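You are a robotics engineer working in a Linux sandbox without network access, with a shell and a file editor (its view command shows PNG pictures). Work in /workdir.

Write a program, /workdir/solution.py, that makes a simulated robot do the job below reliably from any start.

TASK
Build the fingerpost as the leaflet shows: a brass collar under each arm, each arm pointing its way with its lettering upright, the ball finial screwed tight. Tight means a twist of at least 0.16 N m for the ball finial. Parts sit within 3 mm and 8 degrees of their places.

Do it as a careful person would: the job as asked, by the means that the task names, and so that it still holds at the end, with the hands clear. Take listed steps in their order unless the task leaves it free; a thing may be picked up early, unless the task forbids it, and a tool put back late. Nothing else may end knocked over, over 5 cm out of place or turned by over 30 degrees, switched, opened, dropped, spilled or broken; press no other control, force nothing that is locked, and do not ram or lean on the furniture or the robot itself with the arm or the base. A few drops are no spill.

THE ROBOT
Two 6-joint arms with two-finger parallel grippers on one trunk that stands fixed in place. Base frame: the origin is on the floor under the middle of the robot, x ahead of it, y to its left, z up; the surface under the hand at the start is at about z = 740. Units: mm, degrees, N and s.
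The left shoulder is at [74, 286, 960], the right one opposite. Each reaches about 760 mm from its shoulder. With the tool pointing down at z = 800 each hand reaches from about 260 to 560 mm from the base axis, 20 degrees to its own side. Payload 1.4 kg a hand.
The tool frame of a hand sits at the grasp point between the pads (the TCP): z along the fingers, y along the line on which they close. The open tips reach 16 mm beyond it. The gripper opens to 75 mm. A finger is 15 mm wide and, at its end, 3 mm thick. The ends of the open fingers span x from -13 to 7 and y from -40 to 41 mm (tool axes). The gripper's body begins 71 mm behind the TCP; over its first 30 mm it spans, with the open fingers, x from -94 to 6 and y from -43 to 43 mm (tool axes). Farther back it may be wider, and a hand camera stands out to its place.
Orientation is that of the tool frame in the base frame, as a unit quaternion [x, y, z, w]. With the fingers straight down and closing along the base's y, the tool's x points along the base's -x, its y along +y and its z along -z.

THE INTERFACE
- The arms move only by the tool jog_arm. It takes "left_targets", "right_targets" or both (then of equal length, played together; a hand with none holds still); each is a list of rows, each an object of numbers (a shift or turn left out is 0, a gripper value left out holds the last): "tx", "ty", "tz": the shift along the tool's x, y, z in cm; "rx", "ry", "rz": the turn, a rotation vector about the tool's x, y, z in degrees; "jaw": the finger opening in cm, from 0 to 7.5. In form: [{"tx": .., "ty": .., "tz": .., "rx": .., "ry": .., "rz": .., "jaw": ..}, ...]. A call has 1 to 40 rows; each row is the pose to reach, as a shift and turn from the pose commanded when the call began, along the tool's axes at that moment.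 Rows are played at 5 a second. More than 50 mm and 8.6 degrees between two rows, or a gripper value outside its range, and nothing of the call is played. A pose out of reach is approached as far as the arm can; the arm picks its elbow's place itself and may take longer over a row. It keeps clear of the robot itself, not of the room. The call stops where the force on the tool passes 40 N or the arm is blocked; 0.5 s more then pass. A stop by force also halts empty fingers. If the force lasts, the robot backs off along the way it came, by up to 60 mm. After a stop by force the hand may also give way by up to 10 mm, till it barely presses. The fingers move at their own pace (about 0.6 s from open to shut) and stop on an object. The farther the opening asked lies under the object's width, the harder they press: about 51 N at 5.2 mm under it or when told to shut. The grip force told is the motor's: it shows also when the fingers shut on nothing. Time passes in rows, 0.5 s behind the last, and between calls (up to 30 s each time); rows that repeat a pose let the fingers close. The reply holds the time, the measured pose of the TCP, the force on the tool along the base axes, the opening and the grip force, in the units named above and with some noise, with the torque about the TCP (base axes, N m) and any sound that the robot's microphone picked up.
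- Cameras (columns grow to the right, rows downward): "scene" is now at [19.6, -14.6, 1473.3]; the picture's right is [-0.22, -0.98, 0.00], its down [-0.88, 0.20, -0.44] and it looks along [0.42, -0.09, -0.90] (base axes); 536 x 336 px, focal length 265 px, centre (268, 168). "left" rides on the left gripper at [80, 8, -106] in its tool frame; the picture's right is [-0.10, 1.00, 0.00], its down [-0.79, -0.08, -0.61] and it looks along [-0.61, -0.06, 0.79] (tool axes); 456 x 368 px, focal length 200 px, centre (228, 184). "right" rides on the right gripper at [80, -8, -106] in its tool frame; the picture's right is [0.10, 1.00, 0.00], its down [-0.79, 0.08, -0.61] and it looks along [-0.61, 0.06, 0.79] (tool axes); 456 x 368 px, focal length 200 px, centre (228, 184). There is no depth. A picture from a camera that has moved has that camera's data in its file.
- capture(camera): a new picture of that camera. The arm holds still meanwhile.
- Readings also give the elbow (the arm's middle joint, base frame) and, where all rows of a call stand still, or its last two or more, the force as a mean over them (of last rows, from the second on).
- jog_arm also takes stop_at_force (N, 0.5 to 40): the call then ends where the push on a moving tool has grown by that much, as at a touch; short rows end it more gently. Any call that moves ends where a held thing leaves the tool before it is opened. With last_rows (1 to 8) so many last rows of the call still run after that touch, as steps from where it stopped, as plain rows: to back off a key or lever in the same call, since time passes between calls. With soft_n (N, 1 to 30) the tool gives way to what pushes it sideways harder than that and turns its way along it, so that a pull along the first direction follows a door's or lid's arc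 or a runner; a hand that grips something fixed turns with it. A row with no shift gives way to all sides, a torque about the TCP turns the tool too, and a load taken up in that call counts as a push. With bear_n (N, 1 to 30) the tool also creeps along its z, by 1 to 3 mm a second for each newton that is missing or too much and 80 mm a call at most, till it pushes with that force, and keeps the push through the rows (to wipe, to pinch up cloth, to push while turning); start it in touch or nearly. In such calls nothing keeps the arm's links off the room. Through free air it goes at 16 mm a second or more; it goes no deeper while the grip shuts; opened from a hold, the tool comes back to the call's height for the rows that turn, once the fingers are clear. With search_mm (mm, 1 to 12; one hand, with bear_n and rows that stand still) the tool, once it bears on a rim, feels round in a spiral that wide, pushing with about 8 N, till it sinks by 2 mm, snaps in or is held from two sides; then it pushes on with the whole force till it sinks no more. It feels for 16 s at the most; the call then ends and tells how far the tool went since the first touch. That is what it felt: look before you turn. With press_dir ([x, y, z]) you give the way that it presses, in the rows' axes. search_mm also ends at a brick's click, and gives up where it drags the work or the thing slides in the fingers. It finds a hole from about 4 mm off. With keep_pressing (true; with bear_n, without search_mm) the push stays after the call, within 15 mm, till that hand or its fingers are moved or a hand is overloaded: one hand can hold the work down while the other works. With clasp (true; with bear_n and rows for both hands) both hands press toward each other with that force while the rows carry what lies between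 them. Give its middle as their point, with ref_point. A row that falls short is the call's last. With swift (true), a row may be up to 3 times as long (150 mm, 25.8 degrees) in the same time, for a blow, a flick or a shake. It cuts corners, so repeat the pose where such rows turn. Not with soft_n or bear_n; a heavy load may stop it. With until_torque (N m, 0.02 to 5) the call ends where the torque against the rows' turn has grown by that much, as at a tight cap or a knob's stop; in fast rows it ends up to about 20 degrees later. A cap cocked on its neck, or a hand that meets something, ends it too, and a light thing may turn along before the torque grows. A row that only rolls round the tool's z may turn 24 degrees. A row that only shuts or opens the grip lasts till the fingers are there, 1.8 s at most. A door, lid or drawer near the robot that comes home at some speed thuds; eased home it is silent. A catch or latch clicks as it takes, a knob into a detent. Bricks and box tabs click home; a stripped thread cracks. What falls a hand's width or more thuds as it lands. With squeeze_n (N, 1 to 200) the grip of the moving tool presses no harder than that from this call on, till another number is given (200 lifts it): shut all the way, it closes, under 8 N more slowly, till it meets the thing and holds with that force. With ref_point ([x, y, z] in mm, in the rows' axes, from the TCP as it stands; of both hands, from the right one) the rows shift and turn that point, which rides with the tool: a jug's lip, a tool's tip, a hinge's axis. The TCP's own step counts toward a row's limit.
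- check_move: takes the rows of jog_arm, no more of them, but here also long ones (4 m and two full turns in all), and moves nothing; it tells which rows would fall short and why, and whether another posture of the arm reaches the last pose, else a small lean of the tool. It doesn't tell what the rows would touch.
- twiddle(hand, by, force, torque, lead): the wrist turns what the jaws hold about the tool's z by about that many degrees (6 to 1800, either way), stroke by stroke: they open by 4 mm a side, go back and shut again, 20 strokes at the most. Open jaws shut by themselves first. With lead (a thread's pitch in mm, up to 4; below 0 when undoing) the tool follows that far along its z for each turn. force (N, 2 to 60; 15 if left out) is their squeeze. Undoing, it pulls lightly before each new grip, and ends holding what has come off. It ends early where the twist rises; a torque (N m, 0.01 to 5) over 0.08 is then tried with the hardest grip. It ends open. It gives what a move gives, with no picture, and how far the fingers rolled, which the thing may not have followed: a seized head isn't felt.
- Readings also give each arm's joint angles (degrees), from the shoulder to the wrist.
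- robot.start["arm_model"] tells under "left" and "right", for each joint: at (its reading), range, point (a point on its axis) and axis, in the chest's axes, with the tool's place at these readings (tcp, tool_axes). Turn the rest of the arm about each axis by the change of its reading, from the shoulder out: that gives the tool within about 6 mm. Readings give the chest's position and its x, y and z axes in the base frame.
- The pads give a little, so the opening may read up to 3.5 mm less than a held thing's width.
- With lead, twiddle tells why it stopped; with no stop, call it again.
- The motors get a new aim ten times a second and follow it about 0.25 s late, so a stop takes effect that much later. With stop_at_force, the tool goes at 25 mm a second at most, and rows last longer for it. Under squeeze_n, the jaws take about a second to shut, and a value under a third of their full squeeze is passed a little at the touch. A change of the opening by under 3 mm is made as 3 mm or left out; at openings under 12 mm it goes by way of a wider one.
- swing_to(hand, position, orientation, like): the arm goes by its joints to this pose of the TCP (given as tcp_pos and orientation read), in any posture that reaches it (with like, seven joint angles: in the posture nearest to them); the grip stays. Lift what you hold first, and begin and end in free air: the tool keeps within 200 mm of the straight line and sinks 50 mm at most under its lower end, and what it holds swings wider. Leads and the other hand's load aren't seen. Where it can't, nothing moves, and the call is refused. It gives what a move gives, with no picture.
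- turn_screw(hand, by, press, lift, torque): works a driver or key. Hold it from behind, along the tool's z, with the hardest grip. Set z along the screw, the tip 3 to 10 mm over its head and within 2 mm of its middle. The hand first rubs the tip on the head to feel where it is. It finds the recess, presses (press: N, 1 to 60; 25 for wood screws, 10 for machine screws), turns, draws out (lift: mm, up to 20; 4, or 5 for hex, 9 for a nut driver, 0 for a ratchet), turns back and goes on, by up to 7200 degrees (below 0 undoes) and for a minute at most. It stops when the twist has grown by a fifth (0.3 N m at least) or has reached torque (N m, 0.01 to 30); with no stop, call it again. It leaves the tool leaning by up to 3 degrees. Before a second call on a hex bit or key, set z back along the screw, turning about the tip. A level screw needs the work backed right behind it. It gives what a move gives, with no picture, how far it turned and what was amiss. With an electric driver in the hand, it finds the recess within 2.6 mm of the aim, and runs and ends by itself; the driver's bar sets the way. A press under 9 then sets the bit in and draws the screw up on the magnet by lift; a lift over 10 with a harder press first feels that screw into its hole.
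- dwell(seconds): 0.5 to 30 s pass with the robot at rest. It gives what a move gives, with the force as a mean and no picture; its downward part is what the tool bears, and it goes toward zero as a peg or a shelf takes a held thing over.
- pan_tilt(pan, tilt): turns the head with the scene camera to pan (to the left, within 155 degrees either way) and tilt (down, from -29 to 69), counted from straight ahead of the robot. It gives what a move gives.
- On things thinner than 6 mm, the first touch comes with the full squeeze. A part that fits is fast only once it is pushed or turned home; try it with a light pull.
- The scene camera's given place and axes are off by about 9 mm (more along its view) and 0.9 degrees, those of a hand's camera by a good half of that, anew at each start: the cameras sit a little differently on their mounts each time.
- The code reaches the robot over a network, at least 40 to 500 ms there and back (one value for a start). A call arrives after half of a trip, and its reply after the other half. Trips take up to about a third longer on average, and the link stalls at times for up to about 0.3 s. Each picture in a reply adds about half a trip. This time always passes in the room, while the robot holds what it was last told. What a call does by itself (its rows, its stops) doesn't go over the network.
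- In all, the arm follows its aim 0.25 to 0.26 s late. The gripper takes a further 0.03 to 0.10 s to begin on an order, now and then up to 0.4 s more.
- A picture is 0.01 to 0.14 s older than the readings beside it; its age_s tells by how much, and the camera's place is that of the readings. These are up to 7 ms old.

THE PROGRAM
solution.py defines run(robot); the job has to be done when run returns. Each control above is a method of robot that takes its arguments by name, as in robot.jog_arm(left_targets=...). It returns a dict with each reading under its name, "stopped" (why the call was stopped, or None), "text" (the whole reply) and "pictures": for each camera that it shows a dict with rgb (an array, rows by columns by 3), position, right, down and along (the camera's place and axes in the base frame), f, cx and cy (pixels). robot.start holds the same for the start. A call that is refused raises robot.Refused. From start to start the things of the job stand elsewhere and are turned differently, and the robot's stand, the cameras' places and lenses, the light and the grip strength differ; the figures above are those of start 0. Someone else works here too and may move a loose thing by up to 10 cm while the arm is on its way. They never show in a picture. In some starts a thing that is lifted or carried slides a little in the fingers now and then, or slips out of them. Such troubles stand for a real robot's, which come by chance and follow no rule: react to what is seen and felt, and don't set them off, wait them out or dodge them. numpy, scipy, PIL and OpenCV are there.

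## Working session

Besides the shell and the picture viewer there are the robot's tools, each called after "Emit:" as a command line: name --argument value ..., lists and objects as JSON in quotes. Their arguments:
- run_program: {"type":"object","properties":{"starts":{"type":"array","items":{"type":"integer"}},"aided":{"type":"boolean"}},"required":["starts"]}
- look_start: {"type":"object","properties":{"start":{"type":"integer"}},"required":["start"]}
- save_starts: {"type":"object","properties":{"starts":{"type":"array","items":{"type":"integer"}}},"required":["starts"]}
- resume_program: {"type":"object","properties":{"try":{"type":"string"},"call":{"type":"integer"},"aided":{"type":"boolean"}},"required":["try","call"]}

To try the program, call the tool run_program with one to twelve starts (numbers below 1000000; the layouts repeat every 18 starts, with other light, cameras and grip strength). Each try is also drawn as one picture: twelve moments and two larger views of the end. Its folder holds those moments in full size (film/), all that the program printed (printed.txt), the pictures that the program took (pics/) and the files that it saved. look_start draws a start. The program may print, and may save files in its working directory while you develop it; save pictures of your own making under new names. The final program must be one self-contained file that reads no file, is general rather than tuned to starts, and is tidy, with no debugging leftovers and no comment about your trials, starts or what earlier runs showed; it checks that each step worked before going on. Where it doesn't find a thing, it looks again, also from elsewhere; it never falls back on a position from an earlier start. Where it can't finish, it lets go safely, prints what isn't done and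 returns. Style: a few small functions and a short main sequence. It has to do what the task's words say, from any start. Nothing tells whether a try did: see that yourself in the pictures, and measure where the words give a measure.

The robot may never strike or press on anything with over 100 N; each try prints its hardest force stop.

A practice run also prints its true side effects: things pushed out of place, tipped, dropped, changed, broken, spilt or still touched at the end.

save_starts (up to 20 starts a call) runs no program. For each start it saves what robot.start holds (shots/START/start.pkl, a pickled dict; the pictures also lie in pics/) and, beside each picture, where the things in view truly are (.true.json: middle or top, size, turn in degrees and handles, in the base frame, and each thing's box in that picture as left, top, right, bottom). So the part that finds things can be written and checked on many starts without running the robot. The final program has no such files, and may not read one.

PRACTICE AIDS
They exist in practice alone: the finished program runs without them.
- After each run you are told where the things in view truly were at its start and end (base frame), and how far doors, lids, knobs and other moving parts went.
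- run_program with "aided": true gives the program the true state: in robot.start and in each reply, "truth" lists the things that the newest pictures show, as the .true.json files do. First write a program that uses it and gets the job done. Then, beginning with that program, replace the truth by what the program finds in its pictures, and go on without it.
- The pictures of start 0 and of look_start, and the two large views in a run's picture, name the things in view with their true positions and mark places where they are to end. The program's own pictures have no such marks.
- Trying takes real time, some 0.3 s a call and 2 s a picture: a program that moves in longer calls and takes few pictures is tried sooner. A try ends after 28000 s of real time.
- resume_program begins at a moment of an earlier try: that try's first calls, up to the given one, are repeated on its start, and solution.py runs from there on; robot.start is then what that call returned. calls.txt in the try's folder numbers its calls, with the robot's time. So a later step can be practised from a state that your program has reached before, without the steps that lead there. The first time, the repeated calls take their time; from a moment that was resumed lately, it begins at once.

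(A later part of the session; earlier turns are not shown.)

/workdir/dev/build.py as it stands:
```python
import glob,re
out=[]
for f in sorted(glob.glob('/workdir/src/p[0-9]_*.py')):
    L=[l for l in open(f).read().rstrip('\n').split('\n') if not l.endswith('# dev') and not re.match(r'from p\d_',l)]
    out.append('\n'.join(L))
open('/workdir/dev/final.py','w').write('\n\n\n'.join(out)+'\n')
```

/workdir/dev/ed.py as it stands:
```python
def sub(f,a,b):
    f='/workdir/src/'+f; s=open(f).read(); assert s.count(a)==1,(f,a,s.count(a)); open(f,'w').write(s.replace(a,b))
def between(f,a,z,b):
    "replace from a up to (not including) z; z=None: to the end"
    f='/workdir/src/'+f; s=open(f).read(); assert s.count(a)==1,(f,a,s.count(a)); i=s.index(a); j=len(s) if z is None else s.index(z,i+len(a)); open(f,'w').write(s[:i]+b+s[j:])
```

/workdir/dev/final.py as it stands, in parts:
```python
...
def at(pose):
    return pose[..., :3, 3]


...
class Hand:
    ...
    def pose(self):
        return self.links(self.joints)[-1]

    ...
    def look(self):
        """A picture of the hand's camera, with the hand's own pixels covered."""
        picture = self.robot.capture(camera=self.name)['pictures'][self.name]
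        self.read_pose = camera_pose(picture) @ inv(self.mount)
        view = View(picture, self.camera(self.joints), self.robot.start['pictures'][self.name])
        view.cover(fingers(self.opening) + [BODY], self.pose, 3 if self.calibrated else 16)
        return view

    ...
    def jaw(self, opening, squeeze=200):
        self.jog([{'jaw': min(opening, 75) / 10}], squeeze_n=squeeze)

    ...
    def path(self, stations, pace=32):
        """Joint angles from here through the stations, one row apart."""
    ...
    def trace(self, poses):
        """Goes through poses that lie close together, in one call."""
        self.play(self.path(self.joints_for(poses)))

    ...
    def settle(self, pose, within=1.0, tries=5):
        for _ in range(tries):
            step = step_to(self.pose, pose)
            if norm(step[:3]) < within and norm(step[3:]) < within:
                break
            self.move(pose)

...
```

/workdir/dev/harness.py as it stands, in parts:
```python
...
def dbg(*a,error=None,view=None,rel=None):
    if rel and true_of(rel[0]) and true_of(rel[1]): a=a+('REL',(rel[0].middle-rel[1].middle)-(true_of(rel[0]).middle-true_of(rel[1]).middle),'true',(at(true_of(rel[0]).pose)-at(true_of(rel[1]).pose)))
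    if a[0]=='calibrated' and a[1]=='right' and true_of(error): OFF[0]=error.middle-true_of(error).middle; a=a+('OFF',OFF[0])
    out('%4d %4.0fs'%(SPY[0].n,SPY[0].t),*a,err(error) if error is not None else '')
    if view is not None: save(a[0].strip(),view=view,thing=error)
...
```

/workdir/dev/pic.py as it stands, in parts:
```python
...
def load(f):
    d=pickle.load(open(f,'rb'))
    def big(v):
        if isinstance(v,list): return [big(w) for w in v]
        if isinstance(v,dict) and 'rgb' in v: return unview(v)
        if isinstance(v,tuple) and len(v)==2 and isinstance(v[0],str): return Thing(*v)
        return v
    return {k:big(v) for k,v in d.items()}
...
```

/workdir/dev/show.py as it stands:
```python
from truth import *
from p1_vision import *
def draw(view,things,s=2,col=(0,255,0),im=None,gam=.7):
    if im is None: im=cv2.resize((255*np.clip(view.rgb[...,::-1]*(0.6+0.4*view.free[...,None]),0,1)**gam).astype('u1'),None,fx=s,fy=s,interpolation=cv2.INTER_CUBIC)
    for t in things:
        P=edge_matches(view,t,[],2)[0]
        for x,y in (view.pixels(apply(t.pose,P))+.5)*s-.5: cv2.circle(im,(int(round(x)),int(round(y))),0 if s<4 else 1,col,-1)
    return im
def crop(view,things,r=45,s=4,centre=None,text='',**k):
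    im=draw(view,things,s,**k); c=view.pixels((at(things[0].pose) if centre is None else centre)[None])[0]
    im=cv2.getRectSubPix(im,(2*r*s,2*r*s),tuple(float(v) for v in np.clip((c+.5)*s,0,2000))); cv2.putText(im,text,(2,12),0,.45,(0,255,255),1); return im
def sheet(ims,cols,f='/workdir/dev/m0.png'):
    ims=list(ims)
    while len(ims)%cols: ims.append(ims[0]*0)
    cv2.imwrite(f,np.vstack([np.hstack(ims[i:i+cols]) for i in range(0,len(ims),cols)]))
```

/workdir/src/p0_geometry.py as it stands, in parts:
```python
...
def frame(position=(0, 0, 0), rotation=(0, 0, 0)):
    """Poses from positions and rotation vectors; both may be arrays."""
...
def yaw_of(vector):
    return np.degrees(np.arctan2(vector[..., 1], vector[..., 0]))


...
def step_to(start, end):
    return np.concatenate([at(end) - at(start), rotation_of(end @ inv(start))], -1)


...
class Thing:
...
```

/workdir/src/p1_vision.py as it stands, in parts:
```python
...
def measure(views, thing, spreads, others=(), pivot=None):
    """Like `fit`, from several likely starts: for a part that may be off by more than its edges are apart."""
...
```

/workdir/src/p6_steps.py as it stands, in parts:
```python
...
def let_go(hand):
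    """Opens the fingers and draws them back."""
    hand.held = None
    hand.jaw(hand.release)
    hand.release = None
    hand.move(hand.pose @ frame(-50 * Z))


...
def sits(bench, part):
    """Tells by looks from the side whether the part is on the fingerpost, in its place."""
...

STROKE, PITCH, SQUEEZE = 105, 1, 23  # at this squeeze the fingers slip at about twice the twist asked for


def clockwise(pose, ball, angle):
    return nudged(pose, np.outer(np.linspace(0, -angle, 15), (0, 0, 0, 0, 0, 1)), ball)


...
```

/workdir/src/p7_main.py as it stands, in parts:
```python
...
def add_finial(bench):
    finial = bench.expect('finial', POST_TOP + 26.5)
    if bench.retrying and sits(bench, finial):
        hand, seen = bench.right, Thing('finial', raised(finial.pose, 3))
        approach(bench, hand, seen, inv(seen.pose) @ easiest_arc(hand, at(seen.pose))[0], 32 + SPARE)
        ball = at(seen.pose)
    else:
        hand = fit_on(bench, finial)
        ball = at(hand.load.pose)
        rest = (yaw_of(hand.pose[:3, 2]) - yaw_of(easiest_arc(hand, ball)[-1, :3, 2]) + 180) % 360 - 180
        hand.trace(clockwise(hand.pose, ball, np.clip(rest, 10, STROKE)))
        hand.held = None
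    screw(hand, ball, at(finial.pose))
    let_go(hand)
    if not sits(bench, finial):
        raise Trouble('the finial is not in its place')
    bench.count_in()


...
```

```bash
cd /workdir && grep -v " spot \|stroke\|route" runs/034_start16/log.txt | cut -c1-170; grep stroke runs/034_start16/log.txt | tail -4
```

```text
 771 1093s locate red 30 0.63 0.85 ERR [-2.7 -3.4  1.5] 1.0
 771 1093s   beside white 0.85 ERR [-1.1 -3.5  1.3] 1.2
 774 1097s   read red 0.93 0.48 ERR [-2.3 -1.1  1.6] 0.9
 774 1097s plan red hand 1 cost 7.2 take 0.3/0.0 w 46 stage [333.4 226.9 753. ] q [ 37.  53.  67.  69.   8. -40.] [  0.  26. 122.  33.  12. -98.] 
 779 1106s pregrasp red 0.96 like 0.65 [-1.1 -0.1  0.3  0.1 -0.1  0. ] ERR [-3.7 -3.5  1.8] 1.0
 782 1110s   grip [ 0.  -0.1 -0.8 -0.2  0.  -0.1] [0.8 0.9 0.3] 
 785 1114s   lifted 23.5 [ 5.7  4.  -2.6] 
 790 1121s   put [ 0.5  0.7 -0.   0.2  0.2 -0. ] [-3.   2.   2.6] 
      [795] MOVED red sign arm (array([377., 432., 757.]), -101.0, 0) -> (array([344., 168., 753.]), -81.0, 0)
 795 1129s locate red 30 0.63 0.92 ERR [-2.7 -2.3  1. ] 0.6
 798 1136s   read red 0.92 0.49 ERR [-1.8 -3.7  0.2] 0.6
 798 1136s plan red hand 1 cost 0.7 take 0.1/0.0 w 46 final [496.6  83.3 937.1] q [ -1.  24. 123.  28.  36.  78.] [-29.  30.  66.  55. -14. -24.] 
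 805 1147s pregrasp red 0.95 like 0.70 [ 1.4  1.  -0.4  0.1  0.2  0.3] ERR [-1.  -1.2  0.4] 0.3
 810 1152s   grip [ 0.2 -0.3  0.1 -0.1 -0.   0. ] [1.2 0.2 0.7] 
 812 1155s   lifted 23.5 [ 0.2  0.  -4.3] 
 819 1168s   views (82, 198, 3.3) own -4.0 
 820 1168s   base post 0.84 [-1.   2.2  5.1 -0.   0.6 -1.1] 
 820 1168s   base post 0.77 [-0.7 -0.8  0.4 -0.1  0.  -0.4] 
 820 1168s   part red 0.85 [ 3.8  0.3 -0.5 -0.1  1.1 -0.9] REL [ 0.4 -2.1 -0.2] true [ 4.  2. 29.] 
 827 1176s   at rim [-0.2 -0.1 -0.1  0.   0.   0.1] [ 2.5 -1.1 -0.1] 
 828 1179s   pressed [-0.1  0.7 -8.5 -0.  -0.1 -0.1] [-8.8  4.2 -4.5] 
 831 1186s   lowered [-0.  -0.4  3.7 -0.2 -0.2 -0. ] [0.9 0.2 0.1] 
 836 1192s   seat red 0.85 0.77 [-0.9 -1.1  0.4 -0.   1.2  0.5] ERR [ 2.1 -3.1  0.1] 1.3
 836 1192s CHECKPOINT 4 cpu 13 
 841 1200s locate collar 30 0.88 0.94 ERR [-1.6  1.3 -0.2]
 841 1200s   beside tray 0.67 ERR [-5.7 -2.8  3.2]
 841 1200s plan collar hand 0 cost 2.5 take 0.4/0.0 w 48 final [496.6  83.3 942. ] q [-25.  25. 122.  26. -46. -85.] [47. 37. 54. 44. 21. 26.] 
 846 1207s pregrasp collar 0.95 like 0.94 [-0.8 -1.7  0.8  0.  -0.  -0.1] ERR [-2.4 -0.3  0.6]
 850 1211s   grip [-0.9  0.2 -0.7 -0.   0.4 -0.1] [-1.8  0.9  3.7] 
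 852 1214s   lifted 24.7 [ 0.1  0.4 -3.5] 
 861 1228s   views (-66, 163, 2.7) own 17.0 
 862 1228s   base post 0.68 [-4.4 -5.3  2.2  0.1 -0.2  0.9] 
 862 1228s   base post 0.81 [-0.9  2.1  1.5 -0.1  0.  -0.4] 
 862 1228s   part collar 0.91 [-0.4 -0.9 -1.3  2.   0.4  0.1] REL [-0.3 -1.2 -0.3] true [ 0.  0. 30.] 
 869 1236s   at rim [-0.   0.  -0.7 -0.2  0.2 -0. ] [ 0.2 -0.2 -1.5] 
 870 1238s   pressed [ 1.  -0.4 -7.8  0.6 -0.4 -0.6] [3.4 2.3 1.5] 
 873 1244s   lowered [ 0.4 -0.1  2.  -0.1 -0.1  0.1] [2.8 3.5 0.7] 
 878 1249s   seat collar 0.92 0.67 [-1.1  0.9  0.2  0.2 -0.1 -0.1] ERR [ 1.8 -1.9  0.2]
 878 1249s CHECKPOINT 3 cpu 18 
 884 1260s locate white 30 0.63 0.89 ERR [-2.4 -2.1  1.7] 1.4
 887 1264s   read white 0.91 0.26 ERR [-2.   0.2  1.7] 1.3
 887 1264s plan white hand 1 cost 1.0 take 0.0/0.0 w 46 final [496.6  83.3 961. ] q [ 18.  40.  93.  30. -28. -54.] [-29.  29.  61.  60. -14. -24.] 
 892 1271s pregrasp white 0.82 like 0.60 [ 0.1 -2.   0.6 -0.1  0.1  0.1] ERR [-2.2 -4.1  2.4] 1.3
 897 1277s   grip [ 0.5 -1.  -0.1  0.  -0.2  0.2] [ 5.2 -0.2  1.1] 
 900 1280s   lifted 23.5 [-3.2 -0.6 -2.7] 
 911 1298s   views (24, 238, 3.6) (81, 163, 2.8) own -4.0 
 911 1298s   base post 0.8 [ 0.2  4.6  3.2 -0.1  0.   0.5] 
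 911 1298s   base post 0.76 [-2.6  2.4  4.3 -0.   0.1  0.8] 
 911 1298s   part white 0.82 [ 7.5  1.5 -1.9  0.7 -2.4  1.8] REL [ 1.1 -1.8  1.3] true [ 6.  1. 28.] 
 918 1311s   views (24, 238, 3.6) (81, 163, 2.8) own -5.0 
 918 1311s   base post 0.85 [ 0.2  4.3  3.4 -0.   0.1  0.3] 
 918 1311s   base post 0.67 [ 0.3  3.7  3.7 -0.1  0.   0.1] 
 918 1311s   part white 0.84 [-1.2 -1.7  0.8 -0.9 -1.1  0.8] REL [ 0.4 -2.5  0.5] true [-2.  -1.1 35. ] 
 925 1319s   at rim [ 0.3  0.9  0.8 -0.  -0.2  0.2] [ 1.6 -1.9  1.5] 
 926 1322s   pressed [ 0.1  0.9 -9.4 -0.3 -0.4 -0.2] [-6.3  3.  -4.9] 
 930 1329s   lowered [ 0.1 -0.7  3.5 -0.2 -0.1 -0. ] [ 1.8 -0.8  0.1] 
 935 1334s   seat white 0.92 0.47 [-2.   0.2  0.4 -0.4 -0.4 -2.9] ERR [ 1.1 -0.9 -0.1] 0.7
 935 1334s CHECKPOINT 2 cpu 27 
 940 1344s locate finial 30 0.76 0.91 ERR [-0.1 -0.3  0.7]
 940 1344s   beside tray 0.72 ERR [-6.5 -2.   3.3]
 940 1344s plan finial hand 0 cost 9.0 take 2.0/1.0 w 54 stage [442.1 -70.  766. ] q [-16.  51.  74.  31. -17.  89.] [ 47.  36. 116. -22.  37.  -0.] 
 945 1361s pregrasp finial 0.88 like 0.72 [ 1.2 -3.9  0.5 -0.  -0.  -0.4] ERR [ 1.  -4.2  1.2]
 950 1366s   grip [ 0.2  0.5 -0.7 -0.  -0.4  0. ] [-7.1  2.9  1. ] 
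      [953] stopped in row 1 (right hand): the held thing left the tool; the commanded pose is now the measured one
 953 1370s TROUBLE screw the finial tight stopped in row 1 (right hand): the held thing left the tool; the commanded pose is now the measured one 
      [960] MOVED ball finial (array([ 594., -341.,  759.]), 29.0, 82) -> (array([ 560., -278.,  759.]), -77.0, 80)
 963 1384s follow foot 0.72 [-4.3 -0.1  0.7 -0.1  0.2 -0. ] ERR [-1.2 -0.8  0.7] 0.7
 970 1396s   seat finial 0.53 -0.03 [-4.4 -3.6 -8.8 -0.2 -0.  -0. ] ERR [-72.6 352.6 227.6]
 976 1409s   seat finial 0.33 0.0 [-0.1  2.3  8.4 -0.   0.   0.1] ERR [-68.3 358.5 244.8]
 979 1413s locate finial 30 0.77 0.97 ERR [ 0.7 -1.9  0.3]
 979 1413s   beside tray 0.48 ERR [-6.5 -2.   3.3]
 979 1413s   beside rests 0.72 
 979 1413s plan finial hand 0 cost 6.4 take 0.0/0.0 w 54 stage [382.1 -50.  766. ] q [ -2.  40.  97.  -0. -12.   5.] [ 61.  45.  97.  31.  39. -75.] 
 984 1429s pregrasp finial 0.87 like 0.64 [-1.6 -0.4  0.3  0.  -0.   0.5] ERR [-0.9 -2.2  0.6]
 989 1434s   grip [-0.5  0.3 -0.4 -0.2  0.3  0. ] [-1.6  0.   1.1] 
 992 1438s   lifted 29.5 [ 4.2  0.2 -0.9] 
 996 1456s   inspect 0.9 [ 1.2  1.1 -0.   0.  -0.2  0. ] 
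 999 1460s   put [-2.   0.6 -1.5 -0.1  0.5  0.1] [-1.6 -1.8  2.9] 
1004 1470s locate finial 30 0.75 0.87 ERR [-0.6 -3.5 -0.9]
1004 1470s plan finial hand 1 cost 0.4 take 0.2/0.1 w 54 final [ 492.3   83.2 1000.5] q [-47.  40.  92.  15.  -3.  -8.] [-25.  26.  57.  64.   5.   5.] 
1013 1494s pregrasp finial 0.92 like 0.78 [ 1.3 -0.9  1.3  0.   0.   0. ] ERR [ 0.7 -4.4  0.4]
1015 1497s   grip [0.9 0.3 0.4 0.1 0.1 0.1] [ 0.8 -0.8  0.4] 
1018 1500s   lifted 30.0 [-1.3  1.9 -2.8] 
1026 1514s   views (65, 163, 2.6) own -34.0 
1027 1514s   base white 0.92 [ 1.3  0.5  3.7  0.1  0.3 -3.1] 
1027 1514s   base white 0.94 [ 0.8 -0.   0.6 -0.4 -0.1 -3. ] 
1027 1514s   part finial 0.84 [-1.4 -0.5  0.9 -0.6  1.3 -0. ] REL [0.6 1.6 0.5] true [-1.   0.1 61. ] 
1032 1521s   at rim [ 0.4 -0.5  2.5  0.1 -0.2 -0.1] [-4.8  1.5 -3.3] 
1033 1524s   pressed [-1.1 -1.2 -2.1 -0.8 -0.6 -0.5] [-1.4  0.5  1.5] 
1155 1922s   seat finial 0.88 0.79 [ 0.7 -3.   1.2  0.1  0.1  0.2] ERR [-0.6 -3.9  0.7]
1155 1922s CHECKPOINT 1 cpu 78 
1157 1928s CHECKPOINT 0 cpu 78 
1137 1866s   stroke 30.5 [0.1, -0.1, 0.15] [-10.1   2.5  -0.9] [ 1.3 -0.5 -1.2  0.6 -0.2  0.3] 
1142 1883s   stroke 30.5 [0.04, -0.05, 0.11] [-9.6  1.6 -0.7] [ 0.3 -0.3 -0.5  0.3 -0.6  0.3] 
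1146 1900s   stroke 30.5 [0.08, -0.12, 0.39] [-10.    0.3  -0.1] [ 3.2 -0.2  0.3  0.2 -0.4  1.5] 
1150 1916s   stroke 30.5 [0.02, 0.0, 0.38] [-4.5  0.   0.1] [ 2.9 -0.9  0.5  0.3 -0.4  2. ] 
```

```bash
cd /workdir/dev && export OMP_NUM_THREADS=1 && cat > t9.py <<'E'
from pic import *
import sys
for r in sys.argv[1:]:
    fs=sorted(glob.glob('/workdir/runs/%s/d/*seat.pkl'%r))
    for f in fs[-3:]:
        d=pickle.load(open(f,'rb')); T=[Thing(*t) for t in d['truth']]
        print(r,f[-13:-9],*['%s %.0f (%.0f,%.0f)'%(t.kind,(yaw_of(t.pose[:3,0])+45)%90-45,*at(t.pose)[:2]) for t in T if t.kind in ('foot','post',*ARMS) and (at(t.pose)[2]>790 or t.kind=='foot')])
E
python t9.py 026_start0 026_start3 027_start3 028_start0 029_start0 032_start5 034_start16; cat ../start0/pics/000_scene.json | head -c 600; ls ../start0/pics
```

```text
026_start0 0451 foot -1 (387,0) post -1 (387,-1) blue -1 (387,-1) yellow -1 (386,-1) green -1 (387,-1) red -1 (387,-1)
026_start0 0484 foot -1 (387,0) post -1 (387,0) blue -1 (387,-1) yellow -1 (386,-1) green -1 (387,-1) red -1 (387,-1) white -1 (388,-1)
026_start0 0654 foot -1 (387,0) post -5 (386,0) blue -3 (387,0) yellow -4 (386,-0) green -5 (386,0) red -5 (386,-1) white -4 (386,-0)
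026_start3 0499 foot 0 (384,2) post 0 (387,2) blue 0 (384,3) yellow 0 (385,2) green 0 (386,2) red 0 (386,3)
026_start3 0537 foot 0 (384,2) post 0 (388,2) blue 0 (384,3) yellow 0 (385,2) green 0 (386,2) red 0 (387,2) white 0 (388,1)
026_start3 0698 foot -2 (382,3) post -6 (382,3) blue -4 (382,4) yellow -5 (382,3) green -6 (382,3) red -6 (382,3) white -6 (381,3)
027_start3 0103 foot 0 (384,2) post 0 (384,2)
032_start5 0611 foot 0 (382,0) post 0 (381,1) blue 0 (381,1) yellow 0 (381,0) green 0 (382,1) red 0 (382,1)
032_start5 0653 foot 0 (382,0) post 0 (381,1) blue 0 (381,1) yellow 0 (381,1) green 0 (382,1) red 0 (381,1) white -1 (381,2)
032_start5 0829 foot 0 (382,0) post -4 (382,0) blue -3 (381,0) yellow -3 (382,1) green -4 (381,-0) red -5 (381,1) white -4 (381,-0)
034_start16 0970 foot 0 (493,79) post -1 (493,80) blue 1 (493,79) yellow 1 (493,80) green 0 (493,80) red 0 (493,80) white -3 (493,80)
034_start16 0976 foot 0 (493,79) post -1 (493,80) blue 1 (493,79) yellow 1 (493,80) green 0 (493,80) red 0 (493,80) white -3 (493,80)
034_start16 1155 foot 0 (493,79) post -3 (493,79) blue -3 (493,79) yellow -3 (493,79) green -4 (492,79) red -4 (492,79) white -3 (492,79)
{"position": [19.6, -14.6, 1473.3], "right": [-0.2178, -0.976, 0.0], "down": [-0.8787, 0.1961, -0.4352], "along": [0.4247, -0.0948, -0.9003], "f": 265.2, "cx": 268.0, "cy": 168.0, "age_s": 0.026}000_left.json
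000_left.png
000_right.json
000_right.png
000_scene.json
000_scene.png
```

View /workdir/runs/034_start16/film.png

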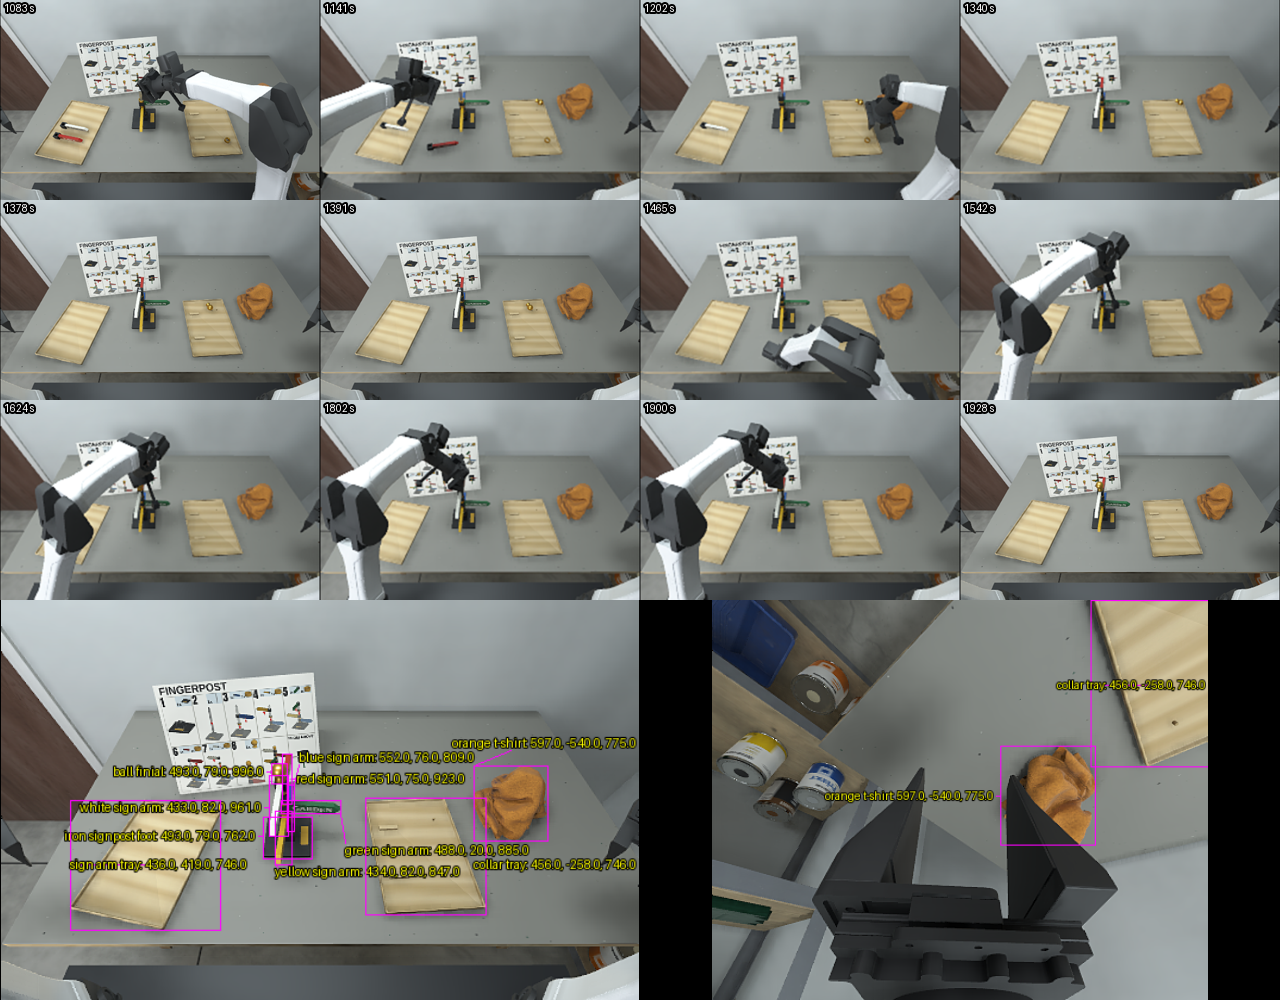

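```bash
cd /workdir/dev && export OMP_NUM_THREADS=1 && cat > e1.py <<'E'
from ed import *
sub('p6_steps.py','''STROKE, PITCH, SQUEEZE = 105, 1, 23  # at this squeeze the fingers slip at about twice the twist asked for
''','''STROKE, PITCH, PLAY = 105, 1, 3.5  # a stroke's turn, the thread's pitch, the post's turn either way in the foot
SQUEEZE = 23  # the fingers then slip on the ball at about twice the twist asked for
''')
open('/workdir/src/p6_steps.py','a').write('''

def ease_back(bench, hand, finial):
    """Turns the post back from the end of its play, with a grip too light to undo the finial."""
    seen = Thing('finial', finial.pose)
    hand.jaw(hand.release)
    hand.trace(clockwise(hand.pose, at(seen.pose), -20)[7::7])
    share = measure([hand.look()], seen, [3, 3, 1, 0.3, 0.3, 0.3], bench.built)
    dbg('  ease', round(share, 2), step_to(finial.pose, seen.pose), error=seen)  # dev
    if share > 0.5:
        hand.settle(frame(at(seen.pose) - at(hand.pose @ frame(X + 6 * Z))) @ hand.pose, 0.7, 3)
        hand.jaw(0, SQUEEZE / 2)
        hand.trace(clockwise(hand.pose, at(seen.pose), -PLAY)[7::7])
''')
sub('p7_main.py','''    let_go(hand)
    if not sits(bench, finial):''','''    ease_back(bench, hand, finial)
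    let_go(hand)
    if not sits(bench, finial):''')
E
python e1.py; python build.py; python -c "import final"; cd ..; cat > solution.py <<'E'
import sys; sys.path.insert(0,'/workdir/dev')
from harness import *
E
```

```text
(no output)
```

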